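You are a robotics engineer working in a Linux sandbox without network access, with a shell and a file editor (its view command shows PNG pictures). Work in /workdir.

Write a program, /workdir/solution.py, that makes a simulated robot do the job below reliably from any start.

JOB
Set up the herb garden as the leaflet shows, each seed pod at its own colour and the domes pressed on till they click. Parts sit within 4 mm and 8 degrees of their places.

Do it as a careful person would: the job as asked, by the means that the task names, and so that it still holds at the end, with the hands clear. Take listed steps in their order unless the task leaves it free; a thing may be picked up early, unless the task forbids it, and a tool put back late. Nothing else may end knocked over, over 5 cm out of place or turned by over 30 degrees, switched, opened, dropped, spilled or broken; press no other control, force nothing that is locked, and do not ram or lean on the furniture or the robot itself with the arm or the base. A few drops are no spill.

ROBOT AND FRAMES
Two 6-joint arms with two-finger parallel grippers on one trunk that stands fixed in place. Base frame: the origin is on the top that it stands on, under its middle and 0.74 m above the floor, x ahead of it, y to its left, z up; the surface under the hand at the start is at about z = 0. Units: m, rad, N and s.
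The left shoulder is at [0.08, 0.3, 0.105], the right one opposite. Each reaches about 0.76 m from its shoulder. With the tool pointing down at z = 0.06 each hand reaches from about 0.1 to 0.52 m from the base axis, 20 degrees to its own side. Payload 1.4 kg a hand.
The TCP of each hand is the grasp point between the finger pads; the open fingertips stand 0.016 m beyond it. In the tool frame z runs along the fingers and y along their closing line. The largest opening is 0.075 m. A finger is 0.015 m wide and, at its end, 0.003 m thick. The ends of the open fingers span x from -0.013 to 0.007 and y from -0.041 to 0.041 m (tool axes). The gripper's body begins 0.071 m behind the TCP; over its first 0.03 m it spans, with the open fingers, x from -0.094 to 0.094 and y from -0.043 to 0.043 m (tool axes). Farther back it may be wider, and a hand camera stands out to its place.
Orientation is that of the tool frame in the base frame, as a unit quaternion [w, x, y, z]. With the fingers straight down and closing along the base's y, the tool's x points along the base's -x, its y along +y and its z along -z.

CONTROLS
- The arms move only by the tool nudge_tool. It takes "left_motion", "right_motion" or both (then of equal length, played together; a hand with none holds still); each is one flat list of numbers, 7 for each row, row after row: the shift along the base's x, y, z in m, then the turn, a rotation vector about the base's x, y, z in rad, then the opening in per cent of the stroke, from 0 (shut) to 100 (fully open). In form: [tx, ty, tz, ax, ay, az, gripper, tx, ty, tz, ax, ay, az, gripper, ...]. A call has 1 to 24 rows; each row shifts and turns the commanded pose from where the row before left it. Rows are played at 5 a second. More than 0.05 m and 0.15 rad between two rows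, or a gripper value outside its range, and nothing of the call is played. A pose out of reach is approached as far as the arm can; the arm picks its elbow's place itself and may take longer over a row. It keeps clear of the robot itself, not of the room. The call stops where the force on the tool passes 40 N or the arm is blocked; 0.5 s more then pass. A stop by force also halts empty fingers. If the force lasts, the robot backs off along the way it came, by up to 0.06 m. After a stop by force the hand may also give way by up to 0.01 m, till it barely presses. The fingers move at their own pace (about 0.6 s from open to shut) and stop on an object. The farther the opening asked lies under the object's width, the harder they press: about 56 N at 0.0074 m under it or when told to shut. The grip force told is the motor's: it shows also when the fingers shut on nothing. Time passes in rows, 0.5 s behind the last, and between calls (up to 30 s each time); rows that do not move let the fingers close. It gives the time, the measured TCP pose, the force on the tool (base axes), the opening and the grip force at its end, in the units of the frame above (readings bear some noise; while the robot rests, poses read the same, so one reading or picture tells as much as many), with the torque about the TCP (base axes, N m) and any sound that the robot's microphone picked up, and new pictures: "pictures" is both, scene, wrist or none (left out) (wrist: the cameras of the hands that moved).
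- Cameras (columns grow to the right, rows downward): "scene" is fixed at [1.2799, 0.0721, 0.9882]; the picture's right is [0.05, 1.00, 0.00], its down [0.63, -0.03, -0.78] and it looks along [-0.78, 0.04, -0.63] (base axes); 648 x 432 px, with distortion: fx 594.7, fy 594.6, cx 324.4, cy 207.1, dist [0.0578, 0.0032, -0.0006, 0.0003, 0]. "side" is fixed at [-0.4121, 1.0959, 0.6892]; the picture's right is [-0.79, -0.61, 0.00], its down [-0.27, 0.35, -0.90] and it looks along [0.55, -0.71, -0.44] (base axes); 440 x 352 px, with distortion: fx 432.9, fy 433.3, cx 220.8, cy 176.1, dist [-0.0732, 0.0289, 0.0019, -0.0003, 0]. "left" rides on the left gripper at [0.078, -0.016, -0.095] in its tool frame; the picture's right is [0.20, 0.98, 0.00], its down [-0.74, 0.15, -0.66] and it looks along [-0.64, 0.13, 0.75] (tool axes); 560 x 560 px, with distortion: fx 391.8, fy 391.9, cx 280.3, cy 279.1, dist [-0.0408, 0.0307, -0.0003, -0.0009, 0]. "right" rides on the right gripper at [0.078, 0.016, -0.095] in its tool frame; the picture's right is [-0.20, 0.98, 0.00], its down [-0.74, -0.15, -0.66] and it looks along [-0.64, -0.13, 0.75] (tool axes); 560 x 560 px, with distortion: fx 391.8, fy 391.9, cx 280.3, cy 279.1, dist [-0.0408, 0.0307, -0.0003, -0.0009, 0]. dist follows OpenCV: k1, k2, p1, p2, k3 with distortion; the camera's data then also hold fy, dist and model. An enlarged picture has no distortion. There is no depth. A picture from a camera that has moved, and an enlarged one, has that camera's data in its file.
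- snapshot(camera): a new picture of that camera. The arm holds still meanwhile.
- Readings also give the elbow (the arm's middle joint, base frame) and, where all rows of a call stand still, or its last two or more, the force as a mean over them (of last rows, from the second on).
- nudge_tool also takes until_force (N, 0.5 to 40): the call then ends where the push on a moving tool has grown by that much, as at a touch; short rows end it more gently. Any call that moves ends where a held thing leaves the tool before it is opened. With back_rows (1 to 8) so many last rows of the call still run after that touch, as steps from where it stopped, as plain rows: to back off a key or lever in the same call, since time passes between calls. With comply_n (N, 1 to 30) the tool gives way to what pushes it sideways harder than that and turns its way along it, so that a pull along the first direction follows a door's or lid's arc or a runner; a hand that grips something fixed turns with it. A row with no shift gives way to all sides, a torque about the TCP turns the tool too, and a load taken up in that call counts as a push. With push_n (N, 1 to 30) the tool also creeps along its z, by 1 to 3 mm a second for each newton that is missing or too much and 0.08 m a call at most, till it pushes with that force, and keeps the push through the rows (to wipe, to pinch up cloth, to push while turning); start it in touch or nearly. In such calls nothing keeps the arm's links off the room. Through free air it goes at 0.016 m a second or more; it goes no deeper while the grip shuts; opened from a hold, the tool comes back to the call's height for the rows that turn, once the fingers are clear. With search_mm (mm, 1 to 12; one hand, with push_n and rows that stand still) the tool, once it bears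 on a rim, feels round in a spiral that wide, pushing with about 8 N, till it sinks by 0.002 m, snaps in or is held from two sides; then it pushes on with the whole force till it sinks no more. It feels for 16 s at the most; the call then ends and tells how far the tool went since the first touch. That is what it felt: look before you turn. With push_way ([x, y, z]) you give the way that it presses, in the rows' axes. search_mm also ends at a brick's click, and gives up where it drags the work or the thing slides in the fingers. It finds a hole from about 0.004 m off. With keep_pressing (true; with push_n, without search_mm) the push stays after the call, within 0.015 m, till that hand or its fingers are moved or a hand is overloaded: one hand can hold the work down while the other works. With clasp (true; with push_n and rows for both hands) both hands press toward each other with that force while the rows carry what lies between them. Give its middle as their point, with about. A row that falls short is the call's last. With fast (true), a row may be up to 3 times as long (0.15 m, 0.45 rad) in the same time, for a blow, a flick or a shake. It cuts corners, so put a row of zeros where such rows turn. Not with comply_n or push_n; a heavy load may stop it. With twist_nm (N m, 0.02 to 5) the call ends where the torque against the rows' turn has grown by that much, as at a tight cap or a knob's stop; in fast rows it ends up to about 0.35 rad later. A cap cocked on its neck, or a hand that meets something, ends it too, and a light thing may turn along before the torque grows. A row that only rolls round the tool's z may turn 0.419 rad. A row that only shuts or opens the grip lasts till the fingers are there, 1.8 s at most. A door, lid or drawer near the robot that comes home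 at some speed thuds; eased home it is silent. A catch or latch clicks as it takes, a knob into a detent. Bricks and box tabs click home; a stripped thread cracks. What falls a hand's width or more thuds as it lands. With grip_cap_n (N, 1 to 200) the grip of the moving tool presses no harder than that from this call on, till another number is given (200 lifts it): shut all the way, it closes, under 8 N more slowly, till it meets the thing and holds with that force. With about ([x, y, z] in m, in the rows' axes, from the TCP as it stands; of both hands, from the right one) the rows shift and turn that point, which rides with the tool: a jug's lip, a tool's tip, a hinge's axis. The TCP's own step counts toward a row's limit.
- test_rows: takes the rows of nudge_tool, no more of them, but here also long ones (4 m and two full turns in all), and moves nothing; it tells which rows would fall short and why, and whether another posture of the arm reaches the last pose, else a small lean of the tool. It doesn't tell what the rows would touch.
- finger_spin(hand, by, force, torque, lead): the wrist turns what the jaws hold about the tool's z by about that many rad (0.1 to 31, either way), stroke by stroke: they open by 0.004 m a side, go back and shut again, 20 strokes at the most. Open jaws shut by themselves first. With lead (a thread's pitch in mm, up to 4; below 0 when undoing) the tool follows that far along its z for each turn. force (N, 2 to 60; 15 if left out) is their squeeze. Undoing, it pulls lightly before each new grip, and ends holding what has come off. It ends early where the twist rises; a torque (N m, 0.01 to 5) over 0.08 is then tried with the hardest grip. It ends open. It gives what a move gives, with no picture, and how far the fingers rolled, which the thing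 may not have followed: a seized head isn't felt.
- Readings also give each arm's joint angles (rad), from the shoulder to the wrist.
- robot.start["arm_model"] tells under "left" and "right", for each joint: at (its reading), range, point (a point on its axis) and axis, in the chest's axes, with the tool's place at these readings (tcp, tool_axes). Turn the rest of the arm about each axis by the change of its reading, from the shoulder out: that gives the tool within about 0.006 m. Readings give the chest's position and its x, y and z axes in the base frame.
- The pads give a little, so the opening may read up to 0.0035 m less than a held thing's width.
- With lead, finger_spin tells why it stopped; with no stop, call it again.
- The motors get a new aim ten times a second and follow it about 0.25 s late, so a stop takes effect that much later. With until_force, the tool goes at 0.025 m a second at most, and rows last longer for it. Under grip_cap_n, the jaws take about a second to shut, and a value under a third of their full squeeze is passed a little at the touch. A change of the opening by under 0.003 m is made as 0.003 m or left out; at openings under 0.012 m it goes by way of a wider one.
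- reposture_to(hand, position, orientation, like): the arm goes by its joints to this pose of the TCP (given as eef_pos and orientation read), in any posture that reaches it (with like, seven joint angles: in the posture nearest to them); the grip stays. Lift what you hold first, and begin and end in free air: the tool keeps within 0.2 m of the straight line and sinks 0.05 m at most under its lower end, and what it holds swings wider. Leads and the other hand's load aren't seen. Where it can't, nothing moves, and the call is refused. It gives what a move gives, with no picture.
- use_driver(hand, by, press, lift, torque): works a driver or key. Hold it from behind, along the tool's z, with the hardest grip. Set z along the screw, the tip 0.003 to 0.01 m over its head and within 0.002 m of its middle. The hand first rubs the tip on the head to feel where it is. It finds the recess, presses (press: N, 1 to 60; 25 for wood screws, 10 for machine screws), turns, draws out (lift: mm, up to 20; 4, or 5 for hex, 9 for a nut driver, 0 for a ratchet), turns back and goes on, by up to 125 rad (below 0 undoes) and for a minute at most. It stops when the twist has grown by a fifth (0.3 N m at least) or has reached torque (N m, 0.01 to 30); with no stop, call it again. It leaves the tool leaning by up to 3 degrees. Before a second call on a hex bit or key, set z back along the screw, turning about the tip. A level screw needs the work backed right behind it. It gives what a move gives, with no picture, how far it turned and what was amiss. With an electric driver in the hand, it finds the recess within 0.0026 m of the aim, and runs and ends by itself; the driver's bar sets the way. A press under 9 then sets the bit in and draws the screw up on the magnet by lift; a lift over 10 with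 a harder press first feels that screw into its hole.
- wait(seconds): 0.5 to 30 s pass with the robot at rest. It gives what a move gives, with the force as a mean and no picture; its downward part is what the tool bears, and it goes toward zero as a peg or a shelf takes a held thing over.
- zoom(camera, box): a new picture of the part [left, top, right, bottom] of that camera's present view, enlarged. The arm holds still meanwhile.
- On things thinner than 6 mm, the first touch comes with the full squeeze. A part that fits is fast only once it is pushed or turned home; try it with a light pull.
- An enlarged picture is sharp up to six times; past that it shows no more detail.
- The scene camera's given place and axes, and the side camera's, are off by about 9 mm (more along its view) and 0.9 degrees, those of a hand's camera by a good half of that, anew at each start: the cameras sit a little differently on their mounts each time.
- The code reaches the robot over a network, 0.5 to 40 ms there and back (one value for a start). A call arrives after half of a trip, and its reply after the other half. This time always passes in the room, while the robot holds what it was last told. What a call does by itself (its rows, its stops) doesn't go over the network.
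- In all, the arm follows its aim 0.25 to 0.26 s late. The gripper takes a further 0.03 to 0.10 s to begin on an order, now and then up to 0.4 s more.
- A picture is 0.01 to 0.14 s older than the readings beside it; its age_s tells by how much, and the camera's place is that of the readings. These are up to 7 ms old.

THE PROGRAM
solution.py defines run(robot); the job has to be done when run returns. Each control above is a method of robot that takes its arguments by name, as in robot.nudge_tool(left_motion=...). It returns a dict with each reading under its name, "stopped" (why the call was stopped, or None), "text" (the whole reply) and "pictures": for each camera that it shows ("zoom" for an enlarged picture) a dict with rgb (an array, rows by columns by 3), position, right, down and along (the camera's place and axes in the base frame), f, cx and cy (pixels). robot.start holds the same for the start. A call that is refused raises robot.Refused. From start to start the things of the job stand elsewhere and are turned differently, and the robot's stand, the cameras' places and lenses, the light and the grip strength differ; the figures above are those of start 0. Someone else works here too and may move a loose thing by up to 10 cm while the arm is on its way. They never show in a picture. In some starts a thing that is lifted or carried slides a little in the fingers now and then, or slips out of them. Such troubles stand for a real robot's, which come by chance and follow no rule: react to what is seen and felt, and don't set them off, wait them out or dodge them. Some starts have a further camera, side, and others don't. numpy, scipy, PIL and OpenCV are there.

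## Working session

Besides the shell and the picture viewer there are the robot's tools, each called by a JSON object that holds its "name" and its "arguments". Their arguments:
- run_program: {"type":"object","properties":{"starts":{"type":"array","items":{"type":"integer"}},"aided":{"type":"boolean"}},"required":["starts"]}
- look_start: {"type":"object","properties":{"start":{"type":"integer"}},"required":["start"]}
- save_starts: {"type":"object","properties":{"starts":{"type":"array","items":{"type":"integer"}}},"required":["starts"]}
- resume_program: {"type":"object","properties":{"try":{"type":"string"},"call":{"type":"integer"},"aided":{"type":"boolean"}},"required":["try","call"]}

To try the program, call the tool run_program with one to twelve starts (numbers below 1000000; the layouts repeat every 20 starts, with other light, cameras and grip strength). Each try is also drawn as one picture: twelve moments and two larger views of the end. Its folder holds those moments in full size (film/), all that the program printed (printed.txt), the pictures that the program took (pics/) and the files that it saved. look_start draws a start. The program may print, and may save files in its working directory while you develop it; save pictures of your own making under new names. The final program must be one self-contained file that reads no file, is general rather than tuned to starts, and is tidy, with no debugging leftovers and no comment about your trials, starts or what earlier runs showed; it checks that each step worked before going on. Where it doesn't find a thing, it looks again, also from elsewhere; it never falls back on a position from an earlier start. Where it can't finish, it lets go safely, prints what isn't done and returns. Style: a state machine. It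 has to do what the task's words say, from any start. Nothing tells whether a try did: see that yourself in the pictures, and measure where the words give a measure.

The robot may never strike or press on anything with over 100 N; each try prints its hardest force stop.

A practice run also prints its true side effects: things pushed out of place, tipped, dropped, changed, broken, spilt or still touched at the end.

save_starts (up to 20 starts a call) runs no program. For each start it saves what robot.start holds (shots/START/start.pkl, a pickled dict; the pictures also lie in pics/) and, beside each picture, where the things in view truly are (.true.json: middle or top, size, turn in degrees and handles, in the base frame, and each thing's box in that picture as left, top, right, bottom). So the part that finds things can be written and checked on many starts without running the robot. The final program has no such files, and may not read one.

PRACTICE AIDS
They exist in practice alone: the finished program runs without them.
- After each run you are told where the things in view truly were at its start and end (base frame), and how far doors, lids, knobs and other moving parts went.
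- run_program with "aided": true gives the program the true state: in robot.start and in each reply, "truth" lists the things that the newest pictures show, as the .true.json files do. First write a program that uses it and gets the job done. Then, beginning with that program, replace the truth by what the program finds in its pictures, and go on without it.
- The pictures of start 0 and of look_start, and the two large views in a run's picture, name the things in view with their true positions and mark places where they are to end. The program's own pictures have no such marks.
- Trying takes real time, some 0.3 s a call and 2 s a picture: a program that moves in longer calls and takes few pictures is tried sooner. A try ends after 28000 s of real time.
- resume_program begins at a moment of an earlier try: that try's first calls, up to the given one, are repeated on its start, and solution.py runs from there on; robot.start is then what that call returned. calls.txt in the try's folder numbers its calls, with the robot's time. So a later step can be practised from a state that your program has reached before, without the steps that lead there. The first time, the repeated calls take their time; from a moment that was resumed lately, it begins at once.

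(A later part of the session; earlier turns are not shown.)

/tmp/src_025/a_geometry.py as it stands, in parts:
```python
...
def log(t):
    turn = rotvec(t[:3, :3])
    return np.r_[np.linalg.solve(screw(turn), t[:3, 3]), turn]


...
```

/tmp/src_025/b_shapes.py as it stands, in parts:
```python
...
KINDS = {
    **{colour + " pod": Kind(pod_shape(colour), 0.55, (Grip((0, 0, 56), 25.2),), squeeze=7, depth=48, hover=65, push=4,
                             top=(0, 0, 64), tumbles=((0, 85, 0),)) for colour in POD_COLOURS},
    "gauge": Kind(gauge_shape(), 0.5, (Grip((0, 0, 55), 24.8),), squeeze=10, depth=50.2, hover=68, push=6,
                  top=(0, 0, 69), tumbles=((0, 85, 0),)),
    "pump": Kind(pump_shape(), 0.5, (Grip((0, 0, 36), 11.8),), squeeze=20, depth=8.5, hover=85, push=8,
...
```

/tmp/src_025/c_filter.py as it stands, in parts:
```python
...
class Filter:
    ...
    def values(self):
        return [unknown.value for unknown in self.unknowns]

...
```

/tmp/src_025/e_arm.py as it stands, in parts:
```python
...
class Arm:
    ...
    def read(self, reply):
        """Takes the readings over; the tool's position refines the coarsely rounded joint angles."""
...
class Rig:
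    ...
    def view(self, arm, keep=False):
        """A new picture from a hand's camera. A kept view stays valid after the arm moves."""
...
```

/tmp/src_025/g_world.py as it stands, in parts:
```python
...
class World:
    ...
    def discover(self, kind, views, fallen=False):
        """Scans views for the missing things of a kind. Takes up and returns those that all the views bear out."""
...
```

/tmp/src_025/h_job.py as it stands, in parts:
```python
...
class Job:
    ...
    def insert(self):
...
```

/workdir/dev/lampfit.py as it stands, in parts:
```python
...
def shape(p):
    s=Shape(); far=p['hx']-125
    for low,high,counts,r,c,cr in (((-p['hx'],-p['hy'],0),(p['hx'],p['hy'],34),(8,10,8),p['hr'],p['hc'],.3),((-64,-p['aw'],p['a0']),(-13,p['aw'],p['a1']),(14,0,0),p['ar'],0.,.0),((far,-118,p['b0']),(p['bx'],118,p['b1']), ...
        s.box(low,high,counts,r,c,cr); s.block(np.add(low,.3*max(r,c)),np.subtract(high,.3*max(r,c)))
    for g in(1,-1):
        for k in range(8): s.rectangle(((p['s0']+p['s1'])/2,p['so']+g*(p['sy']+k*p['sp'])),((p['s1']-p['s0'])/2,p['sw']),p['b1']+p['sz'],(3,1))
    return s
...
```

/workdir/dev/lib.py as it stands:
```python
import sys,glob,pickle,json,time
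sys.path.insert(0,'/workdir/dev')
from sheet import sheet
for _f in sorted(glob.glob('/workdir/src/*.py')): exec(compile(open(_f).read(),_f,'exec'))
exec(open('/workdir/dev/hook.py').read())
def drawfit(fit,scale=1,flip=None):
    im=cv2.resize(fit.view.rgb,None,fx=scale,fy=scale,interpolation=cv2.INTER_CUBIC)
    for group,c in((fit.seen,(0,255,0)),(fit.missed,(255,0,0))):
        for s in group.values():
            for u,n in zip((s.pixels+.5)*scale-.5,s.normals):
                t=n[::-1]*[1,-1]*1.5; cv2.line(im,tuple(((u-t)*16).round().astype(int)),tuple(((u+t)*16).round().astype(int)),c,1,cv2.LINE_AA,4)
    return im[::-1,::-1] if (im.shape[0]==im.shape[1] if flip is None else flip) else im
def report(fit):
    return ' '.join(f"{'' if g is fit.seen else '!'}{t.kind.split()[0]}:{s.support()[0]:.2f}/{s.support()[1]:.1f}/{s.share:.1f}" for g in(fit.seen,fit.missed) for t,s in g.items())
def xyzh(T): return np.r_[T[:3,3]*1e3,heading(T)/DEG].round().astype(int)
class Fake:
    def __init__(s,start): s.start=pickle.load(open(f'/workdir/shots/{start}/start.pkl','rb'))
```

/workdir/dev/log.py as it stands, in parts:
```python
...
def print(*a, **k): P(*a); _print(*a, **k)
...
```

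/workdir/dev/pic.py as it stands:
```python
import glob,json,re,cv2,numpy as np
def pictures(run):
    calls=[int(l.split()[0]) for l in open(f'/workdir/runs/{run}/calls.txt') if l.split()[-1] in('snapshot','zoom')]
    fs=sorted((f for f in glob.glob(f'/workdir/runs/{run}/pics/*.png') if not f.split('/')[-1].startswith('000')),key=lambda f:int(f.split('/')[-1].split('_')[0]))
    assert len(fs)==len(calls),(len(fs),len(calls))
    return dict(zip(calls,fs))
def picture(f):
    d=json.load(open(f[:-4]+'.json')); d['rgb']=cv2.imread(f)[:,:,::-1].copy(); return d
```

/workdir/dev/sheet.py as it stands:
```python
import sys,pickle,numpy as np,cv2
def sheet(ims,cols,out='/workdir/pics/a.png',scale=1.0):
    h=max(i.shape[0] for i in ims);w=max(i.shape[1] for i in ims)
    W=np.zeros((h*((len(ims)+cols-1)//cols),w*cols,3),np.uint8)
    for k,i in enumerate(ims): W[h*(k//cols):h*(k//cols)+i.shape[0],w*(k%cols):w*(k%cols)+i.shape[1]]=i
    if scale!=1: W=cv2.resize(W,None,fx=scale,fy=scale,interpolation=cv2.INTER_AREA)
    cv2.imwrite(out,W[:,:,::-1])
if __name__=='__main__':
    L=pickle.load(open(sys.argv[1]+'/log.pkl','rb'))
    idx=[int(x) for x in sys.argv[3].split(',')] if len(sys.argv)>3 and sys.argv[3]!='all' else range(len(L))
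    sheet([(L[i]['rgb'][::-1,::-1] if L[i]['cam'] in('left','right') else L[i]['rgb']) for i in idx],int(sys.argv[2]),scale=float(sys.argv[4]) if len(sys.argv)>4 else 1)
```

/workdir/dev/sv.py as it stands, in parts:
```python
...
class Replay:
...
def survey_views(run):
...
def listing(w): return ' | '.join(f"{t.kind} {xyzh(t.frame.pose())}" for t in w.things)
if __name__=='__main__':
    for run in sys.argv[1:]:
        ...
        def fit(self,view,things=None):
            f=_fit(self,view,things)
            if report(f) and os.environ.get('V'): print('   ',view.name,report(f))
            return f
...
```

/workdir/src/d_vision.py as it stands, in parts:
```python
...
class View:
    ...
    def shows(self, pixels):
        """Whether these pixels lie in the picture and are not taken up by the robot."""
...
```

```bash
cd /workdir && for r in 025_start0 025_start9 025_start15 025_start16; do python dev/sv.py $r > /tmp/sv_$r.txt 2>&1 & 
[ $(jobs -r | wc -l) -ge 2 ] && wait -n; done; wait; cat /tmp/sv_025*.txt | cut -c1-700
```

```text
025_start0 40s 18 green pod [ 307 -162    4    2] | purple pod [304 -37   4   1] | yellow pod [ 308 -224    4    0] | pink pod [306 -99   4   0] | gauge [ 463 -143    2    0] | pump [461 -52  14   1] | pot [ 384 -160    3    0] | pot [381 -36   3   0] | pot [383 -98   3   0] | pot [ 385 -223    3    0] | tank [297 158   0  -1] | deck [300 406  16  90] | lamp [300 491  16 -89] | dome [ 231 -100   17    0] | dome [ 233 -162   17    0] | dome [230 -39  16   0] | dome [ 234 -225   16    0] | post [ 465 -221    3    2]
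   l8 tank:0.58/0.8/0.1 deck:0.67/0.9/0.9 lamp:0.70/1.0/0.6
   l10 tank:0.78/0.7/0.5 deck:0.76/1.0/0.8 lamp:0.83/0.9/0.5
   l14 tank:0.63/0.9/0.7 deck:0.66/0.5/0.3
   l16 green:0.81/1.0/0.3 purple:0.88/1.0/0.8 pink:0.89/1.0/0.8 pump:0.88/0.9/1.0 pot:0.70/0.9/0.7 pot:0.71/1.0/0.7 pot:0.70/0.9/0.7 pot:0.61/1.0/0.2 tank:0.84/1.0/0.4 post:0.89/1.0/0.3
   l18 green:0.84/0.9/0.8 purple:0.88/1.0/0.8 yellow:0.80/1.0/0.8 pink:0.87/1.0/0.8 pump:0.86/0.9/0.9 pot:0.53/1.0/0.3 pot:0.71/1.0/0.7 pot:0.36/0.9/0.7 pot:0.67/0.7/0.6 dome:0.92/1.0/1.0 dome:0.90/1.0/1.0 dome:0.90/1.0/1.0 dome:0.86/1.0/1.0 !gauge:0.14/0.0/0.8
   r22 green:0.89/1.0/0.8 yellow:0.84/1.0/0.8 gauge:0.84/1.0/0.8 pump:0.76/0.6/0.2 pot:0.72/0.9/0.7 pot:0.72/0.9/0.3 pot:0.71/0.8/0.7 post:0.61/1.0/0.5
   r26 green:0.83/1.0/0.8 purple:0.84/1.0/0.8 yellow:0.76/1.0/0.8 pink:0.88/1.0/0.8 gauge:0.88/1.0/0.2 pump:0.84/0.7/1.0 pot:0.65/0.8/0.7 pot:0.72/0.6/0.7 pot:0.70/0.7/0.7 pot:0.63/0.8/0.7 dome:0.95/1.0/1.0 dome:0.93/1.0/1.0 dome:0.89/1.0/0.5 dome:0.82/1.0/0.9 post:0.67/1.0/0.6
   r28 green:0.88/1.0/0.8 purple:0.84/0.9/0.8 pink:0.86/1.0/0.8 gauge:0.84/0.8/0.7 pump:0.83/0.7/1.0 pot:0.70/0.9/0.7 pot:0.70/0.7/0.7 pot:0.72/0.8/0.7 pot:0.68/1.0/0.3 tank:0.72/0.9/0.4 post:0.73/1.0/0.7
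   r30 tank:0.69/0.6/0.8 deck:0.71/0.4/0.7 lamp:0.51/0.8/0.4
025_start15 38s 18 green pod [ 304 -168    3   -1] | purple pod [304 -43   4   0] | yellow pod [ 304 -230    3    0] | pink pod [ 304 -105    4    0] | gauge [ 460 -153    3    0] | pump [461 -63  14   0] | pot [ 381 -169    3    0] | pot [381 -44   3   0] | pot [ 381 -106    3    0] | pot [ 380 -231    3    0] | tank [294 158   0   1] | deck [322 384  16  90] | lamp [322 470  16 -91] | dome [230 -43  16   0] | dome [ 229 -167   17    0] | dome [ 229 -229   16    0] | dome [ 230 -105   16    0] | post [ 459 -232    3   -1]
   l8 tank:0.72/0.6/0.1 deck:0.73/0.4/0.8 lamp:0.75/0.5/0.7
   l12 tank:0.85/0.1/0.4 deck:0.78/0.5/0.7 lamp:0.72/0.8/0.3
   l16 pot:0.69/0.4/0.3 tank:0.74/0.5/0.7 deck:0.60/1.0/0.1
   l18 green:0.86/0.5/0.8 purple:0.86/0.2/0.8 pink:0.91/0.6/0.8 gauge:0.80/0.8/0.8 pump:0.84/0.4/1.0 pot:0.65/0.3/0.7 pot:0.71/0.3/0.7 pot:0.67/0.3/0.7 pot:0.64/0.3/0.7 tank:0.86/0.1/0.3 post:0.75/1.0/0.8
   l20 green:0.87/0.5/0.8 purple:0.87/0.2/0.8 yellow:0.81/0.9/0.8 pink:0.87/0.7/0.8 gauge:0.58/1.0/0.3 pump:0.89/0.3/0.9 pot:0.61/0.3/0.5 pot:0.74/0.2/0.7 pot:0.68/0.3/0.7 pot:0.63/0.2/0.7 dome:0.87/1.0/0.9 dome:0.91/1.0/1.0 dome:0.84/1.0/1.0 dome:0.90/1.0/1.0 post:0.67/1.0/0.4
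   r24 green:0.86/0.9/0.8 yellow:0.83/1.0/0.8 gauge:0.81/1.0/0.8 pot:0.71/0.9/0.7 pot:0.66/1.0/0.2 pot:0.68/0.9/0.7 post:0.45/1.0/0.7
   r28 green:0.83/0.9/0.8 purple:0.83/0.9/0.8 yellow:0.75/1.0/0.8 pink:0.85/0.8/0.8 pump:0.85/0.8/1.0 pot:0.65/0.9/0.7 pot:0.67/0.7/0.7 pot:0.69/0.7/0.7 pot:0.65/0.9/0.7 dome:0.84/1.0/0.4 dome:0.91/1.0/1.0 dome:0.92/1.0/0.9 dome:0.92/1.0/1.0 post:0.54/1.0/0.8 !gauge:0.18/0.1/0.5
   r30 green:0.88/0.9/0.8 purple:0.87/0.9/0.8 pink:0.85/0.8/0.8 gauge:0.82/0.9/0.8 pump:0.78/0.9/1.0 pot:0.75/0.9/0.7 pot:0.64/0.9/0.7 pot:0.73/0.8/0.7 pot:0.72/0.9/0.4 tank:0.71/1.0/0.3 post:0.68/1.0/0.8
   r32 purple:0.80/1.0/0.2 tank:0.72/0.9/0.7 deck:0.68/0.3/0.6 lamp:0.49/0.7/0.5
025_start16 39s 17 green pod [ 308 -167    4   -1] | purple pod [307 -42   4   1] | yellow pod [ 308 -229    4    0] | pink pod [ 308 -105    4    0] | gauge [ 463 -150    3    0] | pump [463 -60  14   0] | pot [ 384 -229    4    0] | pot [ 384 -167    4    0] | pot [ 384 -105    3    0] | pot [384 -42   3   0] | tank [330 172   0  -3] | deck [333 386  16  92] | lamp [330 471  16 -88] | dome [ 233 -167   17    0] | dome [ 233 -104   17    0] | dome [233 -42  16   0] | post [ 464 -229    4    1]
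   l8 tank:0.70/0.9/0.1 deck:0.69/0.8/0.7 lamp:0.75/0.9/0.8
   l12 tank:0.75/0.4/0.4 deck:0.76/0.9/0.8 lamp:0.81/0.9/0.4
   l16 pot:0.63/1.0/0.2 tank:0.76/0.5/0.6
   l18 green:0.84/0.8/0.8 purple:0.78/0.7/0.8 pink:0.85/0.8/0.8 gauge:0.80/0.9/0.8 pump:0.72/0.9/1.0 pot:0.60/0.6/0.7 pot:0.63/0.7/0.7 pot:0.69/0.7/0.7 pot:0.70/0.8/0.7 tank:0.74/0.4/0.6 post:0.77/1.0/0.7
   l20 green:0.83/0.8/0.8 purple:0.83/0.8/0.8 yellow:0.77/1.0/0.8 pink:0.86/0.8/0.8 pump:0.79/0.9/0.9 pot:0.60/0.5/0.7 pot:0.62/0.7/0.6 pot:0.64/0.7/0.7 pot:0.73/0.8/0.7 dome:0.83/1.0/1.0 dome:0.90/1.0/1.0 dome:0.89/1.0/1.0 post:0.73/1.0/0.7 !gauge:0.16/1.0/0.3
   r24 green:0.92/1.0/0.8 yellow:0.89/1.0/0.8 pink:0.92/1.0/0.3 gauge:0.83/0.8/0.8 pump:0.75/0.9/0.8 pot:0.74/0.7/0.7 pot:0.77/0.4/0.7 pot:0.76/0.9/0.7 post:0.72/1.0/0.8
   r28 green:0.86/1.0/0.8 purple:0.86/1.0/0.8 yellow:0.80/1.0/0.8 pink:0.90/1.0/0.8 pump:0.84/0.9/1.0 pot:0.70/0.9/0.7 pot:0.69/0.9/0.7 pot:0.63/0.7/0.6 pot:0.74/0.3/0.7 dome:0.92/1.0/1.0 dome:0.93/1.0/1.0 dome:0.91/1.0/0.6 post:0.54/1.0/0.3
   r30 green:0.87/1.0/0.8 purple:0.88/1.0/0.8 pink:0.91/1.0/0.8 gauge:0.85/0.9/0.7 pump:0.86/0.9/1.0 pot:0.75/1.0/0.3 pot:0.73/0.9/0.7 pot:0.71/0.5/0.7 pot:0.73/0.4/0.7 tank:0.72/0.7/0.4 post:0.72/1.0/0.8
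   r32 tank:0.73/0.7/0.7 deck:0.74/0.5/0.5 lamp:0.73/0.8/0.5
025_start9 38s 17 green pod [ 310 -161    4    1] | purple pod [308 -36   5   1] | yellow pod [ 310 -223    4    0] | pink pod [309 -98   5   0] | gauge [ 465 -143    3    0] | pump [464 -53  15   1] | pot [ 386 -160    4    0] | pot [384 -35   4   0] | pot [385 -98   4   0] | pot [ 387 -222    4    0] | tank [302 160   0   5] | deck [320 397  16  92] | lamp [317 482  16 -88] | dome [234 -99  17   0] | dome [ 235 -161   17    0] | dome [234 -37  17   0] | post [ 466 -222    4    2]
   l8 deck:0.71/0.9/0.7 lamp:0.79/0.8/0.8
   l12 tank:0.78/0.8/0.4 deck:0.79/0.8/0.8 lamp:0.86/0.7/0.3
   l16 pot:0.73/0.8/0.3 tank:0.79/0.8/0.7 deck:0.84/0.2/0.3
   l18 green:0.89/0.9/0.7 purple:0.87/0.8/0.8 pink:0.90/0.9/0.8 gauge:0.78/1.0/0.3 pump:0.86/0.9/1.0 pot:0.68/0.9/0.7 pot:0.73/0.9/0.7 pot:0.72/0.9/0.7 pot:0.69/0.8/0.5 tank:0.88/0.9/0.4 post:0.81/1.0/0.7
   l20 green:0.87/0.9/0.8 purple:0.89/0.8/0.8 yellow:0.77/1.0/0.8 pink:0.89/0.9/0.8 gauge:0.50/0.3/0.8 pump:0.87/0.8/0.9 pot:0.53/0.9/0.5 pot:0.75/0.8/0.7 pot:0.72/0.9/0.7 pot:0.65/0.8/0.7 dome:0.93/1.0/1.0 dome:0.89/1.0/1.0 dome:0.90/1.0/0.8
   r24 green:0.89/0.9/0.8 yellow:0.85/1.0/0.8 gauge:0.80/1.0/0.8 pump:0.76/0.8/0.3 pot:0.73/0.9/0.7 pot:0.70/0.9/0.4 pot:0.71/0.9/0.7 post:0.66/1.0/0.5
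   r28 green:0.84/0.9/0.8 purple:0.87/0.9/0.8 yellow:0.79/1.0/0.8 pink:0.87/0.9/0.8 pump:0.86/0.8/1.0 pot:0.70/0.9/0.7 pot:0.72/0.8/0.7 pot:0.70/0.8/0.7 pot:0.67/0.9/0.7 dome:0.96/1.0/1.0 dome:0.93/1.0/1.0 dome:0.94/1.0/0.6 post:0.82/1.0/0.4
   r30 green:0.88/0.9/0.7 purple:0.89/0.9/0.8 pink:0.89/0.9/0.8 gauge:0.84/1.0/0.5 pump:0.85/0.8/1.0 pot:0.73/0.8/0.7 pot:0.67/0.8/0.7 pot:0.72/0.7/0.7 pot:0.66/1.0/0.3 tank:0.80/1.0/0.5 post:0.81/1.0/0.7
   r32 tank:0.67/0.7/0.8 deck:0.71/0.3/0.6 lamp:0.61/0.6/0.5
```

```bash
cd /workdir && cat > /tmp/v.py <<'EOF'
import sys; sys.path.insert(0,'/workdir/dev')
from sheet import sheet
from pic import *
ims=[]
for run,ns in (('025_start15',(18,28)),('025_start9',(18,)),('025_start16',(18,)),('025_start0',(16,26))):
    p=pictures(run)
    for n in ns: ims.append(picture(p[n])['rgb'][::-1,::-1].copy())
sheet(ims,3,scale=0.8)
EOF
python /tmp/v.py
```

```text
(no output)
```

View /workdir/pics/a.png

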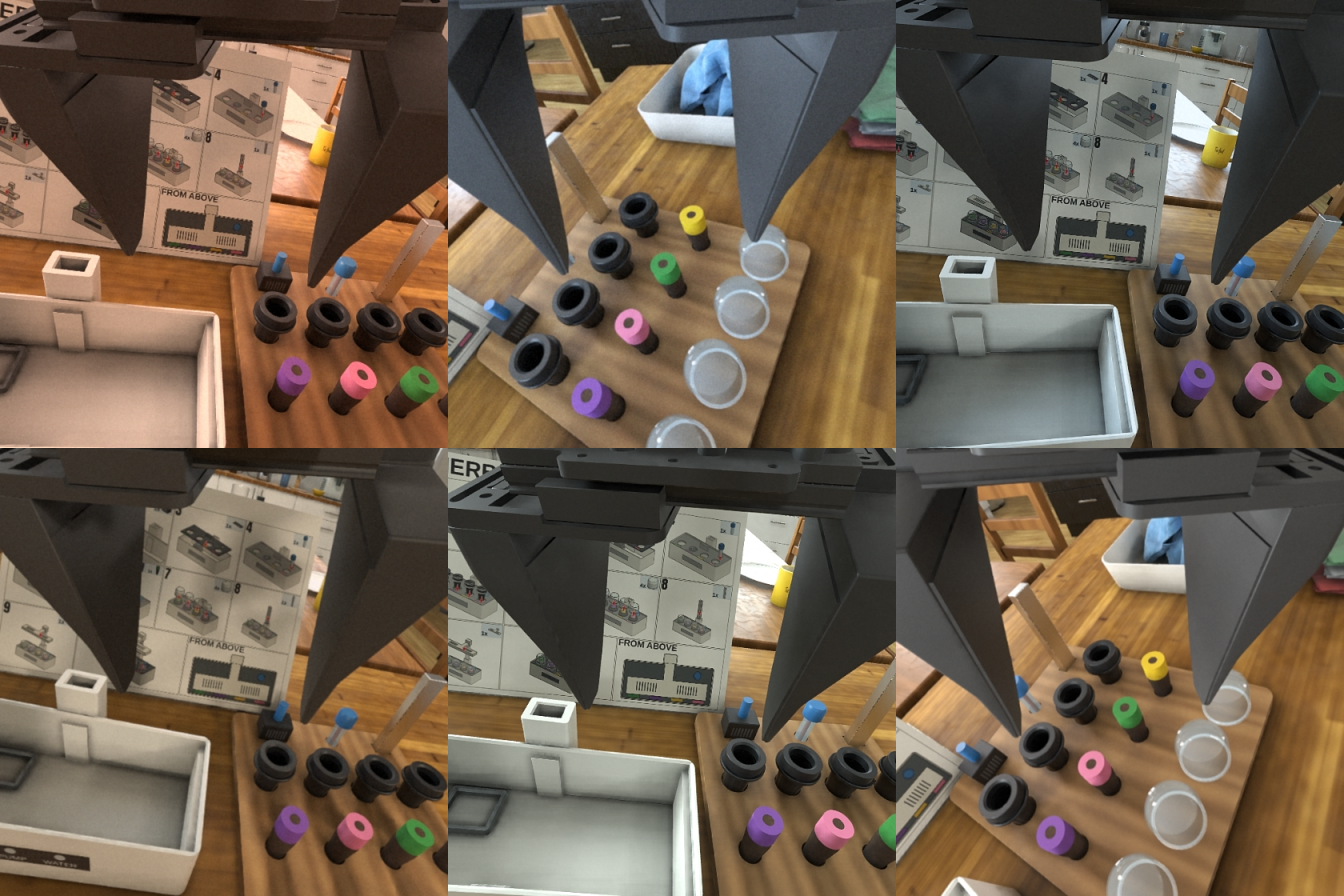

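```bash
cd /workdir && ls -d runs/02[0-5]* runs/01[5-9]* | while read r; do [ -f $r/mot.txt ] && grep -q "^SURVEY" $r/log.txt && echo -n "$(basename $r) "; done; echo; cat > dev/wb.py <<'EOF'
exec(open('/workdir/dev/sv.py').read().split("if __name__")[0])
out=[]
for run in sys.argv[2:]:
    try: w,views=survey_views(run)
    except Exception as e: print(run,repr(e)); continue
    for kind in KINDS: w.discover(kind,views)
    for v in views:
        f=w.fit(v); sp={}
        for t,s in f.seen.items():
            for k,px in zip(s.spots_shown,s.pixels[len(s.shown):]):
                sp.setdefault(t.shape.colours[k],[]).append(cv2.GaussianBlur(v.rgb[int(px[1])-2:int(px[1])+4,int(px[0])-2:int(px[0])+4],(3,3),0)[2:4,2:4].mean((0,1)))
        v.shows(np.zeros((1,2))); m=cv2.erode(v.covered.astype(np.uint8),np.ones((7,7)))>0; m[:70]=False
        out.append((run,v.name,v.rgb[2::4,2::4][m],{k:np.array(x) for k,x in sp.items()}))
    print(run,len(w.things),flush=True)
pickle.dump(out,open(sys.argv[1],'wb'))
EOF
```

```text
019_start3 020_start25 020_start46 021_start12 021_start14 021_start25 021_start46 021_start7 021_start8 024_start1 024_start10 024_start2 024_start4 024_start5 024_start6 025_start0 025_start15 025_start16 025_start9 
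```

```bash
cd /workdir && (python dev/wb.py /tmp/wb1.pkl 019_start3 020_start25 020_start46 021_start12 021_start14 021_start7 021_start8 024_start1 > /tmp/wb1.txt 2>&1 &  python dev/wb.py /tmp/wb2.pkl 024_start10 024_start2 024_start4 024_start5 024_start6 025_start0 025_start15 025_start16 025_start9 > /tmp/wb2.txt 2>&1; wait); cat /tmp/wb1.txt /tmp/wb2.txt
```

```text
019_start3 17
020_start25 17
020_start46 17
021_start12 17
021_start14 16
021_start7 17
021_start8 18
024_start1 AttributeError("'NoneType' object has no attribute 'group'")
024_start10 AttributeError("'NoneType' object has no attribute 'group'")
024_start2 AttributeError("'NoneType' object has no attribute 'group'")
024_start4 AttributeError("'NoneType' object has no attribute 'group'")
024_start5 AttributeError("'NoneType' object has no attribute 'group'")
024_start6 AttributeError("'NoneType' object has no attribute 'group'")
025_start0 18
025_start15 18
025_start16 17
025_start9 16
```

```bash
cd /workdir && cat > /tmp/v.py <<'EOF'
import pickle,numpy as np
np.set_printoptions(precision=2,suppress=True,linewidth=200)
D=pickle.load(open('/tmp/wb1.pkl','rb'))+pickle.load(open('/tmp/wb2.pkl','rb'))
def tones(rgb):
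    r,g,b=np.log(rgb+25).T; return np.stack([(r+g+b)/3,1.3*(r-b),1.5*g-.75*(r+b)],-1)
cams={}
for run,name,grip,sp in D: cams.setdefault((run,name[0]),[]).append((np.median(grip.astype(float),0),sp))
for mode in ('raw','view','cam'):
    res={}
    for key,vs in cams.items():
        gc=np.mean([g/g.mean() for g,_ in vs],0)
        if mode=='cam': print(key,gc,np.std([g/g.mean() for g,_ in vs],0),np.array([g.mean() for g,_ in vs]).round())
        for g,sp in vs:
            gain={'raw':1,'view':g/g.mean(),'cam':gc}[mode]
            for k,x in sp.items():
                if len(x)>3: res.setdefault(k,[]).append(np.median(tones(x/gain),0))
    print(mode)
    for k in ('white','black','slate','green','purple','yellow','pink','blue'):
        x=np.array(res[k]); print('  ',k,len(x),'mean',x.mean(0),'sd',x.std(0),'min',x.min(0),'max',x.max(0))
EOF
python /tmp/v.py
```

```text
raw
   white 53 mean [5.27 0.09 0.04] sd [0.23 0.1  0.02] min [ 4.86 -0.13 -0.03] max [5.63 0.46 0.07]
   black 66 mean [4.53 0.05 0.01] sd [0.21 0.13 0.02] min [ 4.03 -0.15 -0.07] max [5.05 0.47 0.03]
   slate 20 mean [ 4.95 -0.08  0.02] sd [0.17 0.14 0.03] min [ 4.74 -0.28 -0.06] max [5.35 0.26 0.05]
   green 45 mean [ 4.86 -0.06  0.77] sd [0.14 0.1  0.04] min [ 4.66 -0.21  0.69] max [5.29 0.29 0.83]
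   purple 46 mean [ 5.1  -0.22 -0.58] sd [0.15 0.12 0.08] min [ 4.91 -0.37 -0.72] max [ 5.57  0.14 -0.29]
   yellow 28 mean [5.18 1.3  0.59] sd [0.1  0.18 0.05] min [5.01 0.91 0.47] max [5.4  1.64 0.67]
   pink 44 mean [ 5.31  0.32 -0.43] sd [0.11 0.13 0.1 ] min [ 5.15  0.   -0.55] max [ 5.62  0.71 -0.06]
   blue 55 mean [ 5.15 -0.62  0.04] sd [0.18 0.16 0.05] min [ 4.66 -0.92 -0.05] max [ 5.55 -0.21  0.25]
view
   white 53 mean [ 5.27 -0.04  0.02] sd [0.23 0.09 0.02] min [ 4.86 -0.44 -0.04] max [5.63 0.16 0.07]
   black 66 mean [ 4.53 -0.03 -0.02] sd [0.21 0.11 0.01] min [ 4.03 -0.2  -0.06] max [5.05 0.34 0.01]
   slate 20 mean [ 4.96 -0.19 -0.  ] sd [0.17 0.06 0.01] min [ 4.74 -0.36 -0.05] max [ 5.35 -0.1   0.02]
   green 45 mean [ 4.86 -0.13  0.74] sd [0.14 0.06 0.05] min [ 4.66 -0.28  0.64] max [ 5.3  -0.03  0.8 ]
   purple 46 mean [ 5.1  -0.32 -0.61] sd [0.15 0.09 0.08] min [ 4.91 -0.48 -0.69] max [ 5.57 -0.11 -0.33]
   yellow 28 mean [5.18 1.24 0.56] sd [0.1  0.18 0.06] min [5.01 0.81 0.42] max [5.4  1.47 0.71]
   pink 44 mean [ 5.32  0.21 -0.46] sd [0.11 0.13 0.1 ] min [ 5.15 -0.16 -0.53] max [ 5.62  0.39 -0.1 ]
   blue 55 mean [ 5.15 -0.71  0.01] sd [0.18 0.17 0.05] min [ 4.65 -1.06 -0.06] max [ 5.55 -0.35  0.18]
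('019_start3', 'l') [0.97 1.01 1.01] [0.02 0.   0.02] [67. 44. 46. 50.]
('019_start3', 'r') [1.04 1.02 0.94] [0.03 0.01 0.03] [57. 68. 77. 50.]
('020_start25', 'l') [1.02 1.   0.98] [0.01 0.   0.01] [79. 41. 42. 57.]
('020_start25', 'r') [1.05 1.01 0.94] [0.02 0.01 0.02] [52. 68. 73. 53.]
('020_start46', 'l') [1.03 1.01 0.96] [0.03 0.01 0.03] [86. 43. 41. 55.]
('020_start46', 'r') [1.03 1.01 0.96] [0.03 0.   0.03] [51. 78. 74. 50.]
('021_start12', 'l') [1.02 1.02 0.96] [0.02 0.01 0.02] [102.  50.  52.  72.]
('021_start12', 'r') [1.06 1.03 0.91] [0.03 0.01 0.02] [50. 69. 75. 49.]
('021_start14', 'l') [1.08 1.01 0.9 ] [0.02 0.01 0.02] [82. 36. 37. 49.]
('021_start14', 'r') [1.04 1.02 0.94] [0.01 0.01 0.01] [ 99. 106. 143.  87.]
('021_start7', 'l') [1.04 1.01 0.95] [0.01 0.   0.01] [91. 62. 60. 70.]
('021_start7', 'r') [1.04 1.02 0.94] [0.03 0.01 0.02] [70. 93. 91. 59.]
('021_start8', 'l') [1.04 1.01 0.94] [0.02 0.01 0.02] [87. 43. 50. 63.]
('021_start8', 'r') [1.02 1.03 0.95] [0.04 0.   0.03] [54. 75. 82. 60.]
('025_start0', 'l') [1.02 1.03 0.96] [0.02 0.   0.02] [46. 45. 45. 47. 67.]
('025_start0', 'r') [1.05 1.01 0.94] [0.01 0.   0.01] [64. 70. 75. 56.]
('025_start15', 'l') [1.27 0.95 0.78] [0.04 0.01 0.04] [47. 53. 54. 44. 71.]
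('025_start15', 'r') [0.95 1.   1.04] [0.03 0.   0.03] [61. 73. 92. 67.]
('025_start16', 'l') [1.13 1.   0.86] [0.02 0.   0.02] [50. 47. 50. 50. 50.]
('025_start16', 'r') [1.03 1.02 0.95] [0.02 0.   0.02] [66. 64. 60. 64.]
('025_start9', 'l') [0.97 1.02 1.02] [0.03 0.   0.03] [48. 49. 55. 42. 61.]
('025_start9', 'r') [0.94 1.03 1.03] [0.02 0.01 0.02] [67. 61. 82. 55.]
cam
   white 53 mean [ 5.27 -0.02  0.01] sd [0.23 0.09 0.02] min [ 4.86 -0.36 -0.03] max [5.63 0.16 0.12]
   black 66 mean [ 4.53 -0.03 -0.02] sd [0.21 0.11 0.01] min [ 4.03 -0.14 -0.04] max [5.05 0.36 0.  ]
   slate 20 mean [ 4.96 -0.2  -0.  ] sd [0.17 0.04 0.01] min [ 4.74 -0.29 -0.02] max [ 5.35 -0.13  0.01]
   green 45 mean [ 4.86 -0.14  0.74] sd [0.14 0.03 0.04] min [ 4.66 -0.21  0.66] max [ 5.3 -0.1  0.8]
   purple 46 mean [ 5.1  -0.32 -0.61] sd [0.15 0.06 0.08] min [ 4.91 -0.43 -0.68] max [ 5.57 -0.12 -0.32]
   yellow 28 mean [5.18 1.21 0.56] sd [0.1  0.17 0.06] min [5.01 0.79 0.44] max [5.4  1.44 0.71]
   pink 44 mean [ 5.32  0.2  -0.46] sd [0.11 0.1  0.1 ] min [ 5.15 -0.13 -0.53] max [ 5.62  0.31 -0.09]
   blue 55 mean [ 5.15 -0.72  0.01] sd [0.18 0.15 0.05] min [ 4.66 -1.03 -0.05] max [ 5.55 -0.39  0.22]
```

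```bash
cd /workdir && cat > /tmp/v.py <<'EOF'
exec(open('/workdir/dev/sv.py').read().split("if __name__")[0])
np.set_printoptions(precision=2)
D=pickle.load(open('/tmp/wb1.pkl','rb'))+pickle.load(open('/tmp/wb2.pkl','rb'))
cal={}
def calibrate(self,arm):
    v=self.rig.view(arm); v.shows(np.zeros((1,2))); g=np.median(v.rgb[2::4,2::4][v.covered],0); cal[run,arm.name[0]]=g/g.mean(); print(run,arm.name,g,g/g.mean())
World.calibrate=calibrate
for run in sorted({d[0] for d in D}): survey_views(run)
print(np.median(list(cal.values()),0))
ref=np.median(list(cal.values()),0)
def tones(rgb):
    r,g,b=np.log(rgb+25).T; return np.stack([(r+g+b)/3,1.3*(r-b),1.5*g-.75*(r+b)],-1)
res={}
for run,name,grip,sp in D:
    gain=ref/cal[run,name[0]]
    for k,x in sp.items():
        if len(x)>3: res.setdefault(k,[]).append(np.median(tones(np.minimum(x*gain,255*gain.min())),0))
for k in ('white','black','slate','green','purple','yellow','pink','blue'):
    x=np.array(res[k]); print('  ',k,len(x),'mean',x.mean(0),'sd',x.std(0),'min',x.min(0),'max',x.max(0))
EOF
python /tmp/v.py
```

```text
019_start3 left [54. 55. 52.] [1.01 1.02 0.97]
019_start3 right [56. 56. 53.] [1.02 1.02 0.96]
020_start25 left [64. 62. 60.] [1.03 1.   0.97]
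020_start25 right [72. 69. 64.] [1.05 1.01 0.94]
020_start46 left [66. 62. 58.] [1.06 1.   0.94]
020_start46 right [63. 62. 62.] [1.01 0.99 0.99]
021_start12 left [81. 80. 74.] [1.03 1.02 0.94]
021_start12 right [72. 70. 66.] [1.04 1.01 0.95]
021_start14 left [69. 63. 54.] [1.11 1.02 0.87]
021_start14 right [121. 118. 111.] [1.04 1.01 0.95]
021_start7 left [77. 74. 68.] [1.05 1.01 0.93]
021_start7 right [73. 73. 70.] [1.01 1.01 0.97]
021_start8 left [80. 76. 67.] [1.08 1.02 0.9 ]
021_start8 right [70. 73. 69.] [0.99 1.03 0.98]
025_start0 left [57. 58. 54.] [1.01 1.03 0.96]
025_start0 right [60. 58. 54.] [1.05 1.01 0.94]
025_start15 left [75. 56. 45.] [1.28 0.95 0.77]
025_start15 right [71. 74. 76.] [0.96 1.   1.03]
025_start16 left [72. 66. 56.] [1.11 1.02 0.87]
025_start16 right [60. 60. 54.] [1.03 1.03 0.93]
025_start9 left [65. 68. 68.] [0.97 1.01 1.01]
025_start9 right [63. 69. 67.] [0.95 1.04 1.01]
[1.03 1.01 0.95]
   white 53 mean [5.26 0.06 0.03] sd [0.22 0.06 0.02] min [ 4.86 -0.06 -0.  ] max [5.62 0.17 0.07]
   black 66 mean [4.53 0.05 0.01] sd [0.21 0.1  0.01] min [ 4.03 -0.09 -0.02] max [5.05 0.37 0.03]
   slate 20 mean [ 4.96 -0.13  0.02] sd [0.17 0.05 0.01] min [ 4.74 -0.22 -0.01] max [ 5.35 -0.06  0.04]
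   green 45 mean [ 4.86 -0.05  0.77] sd [0.14 0.03 0.04] min [ 4.66 -0.14  0.65] max [ 5.29 -0.01  0.83]
   purple 46 mean [ 5.1  -0.22 -0.58] sd [0.15 0.08 0.08] min [ 4.9  -0.35 -0.67] max [ 5.57 -0.   -0.28]
   yellow 28 mean [5.18 1.31 0.59] sd [0.1  0.16 0.05] min [5.01 0.91 0.43] max [5.4  1.52 0.68]
   pink 44 mean [ 5.31  0.31 -0.43] sd [0.11 0.1  0.1 ] min [ 5.15 -0.   -0.51] max [ 5.62  0.4  -0.05]
   blue 55 mean [ 5.15 -0.62  0.04] sd [0.18 0.17 0.05] min [ 4.65 -0.93 -0.03] max [ 5.55 -0.32  0.26]
```

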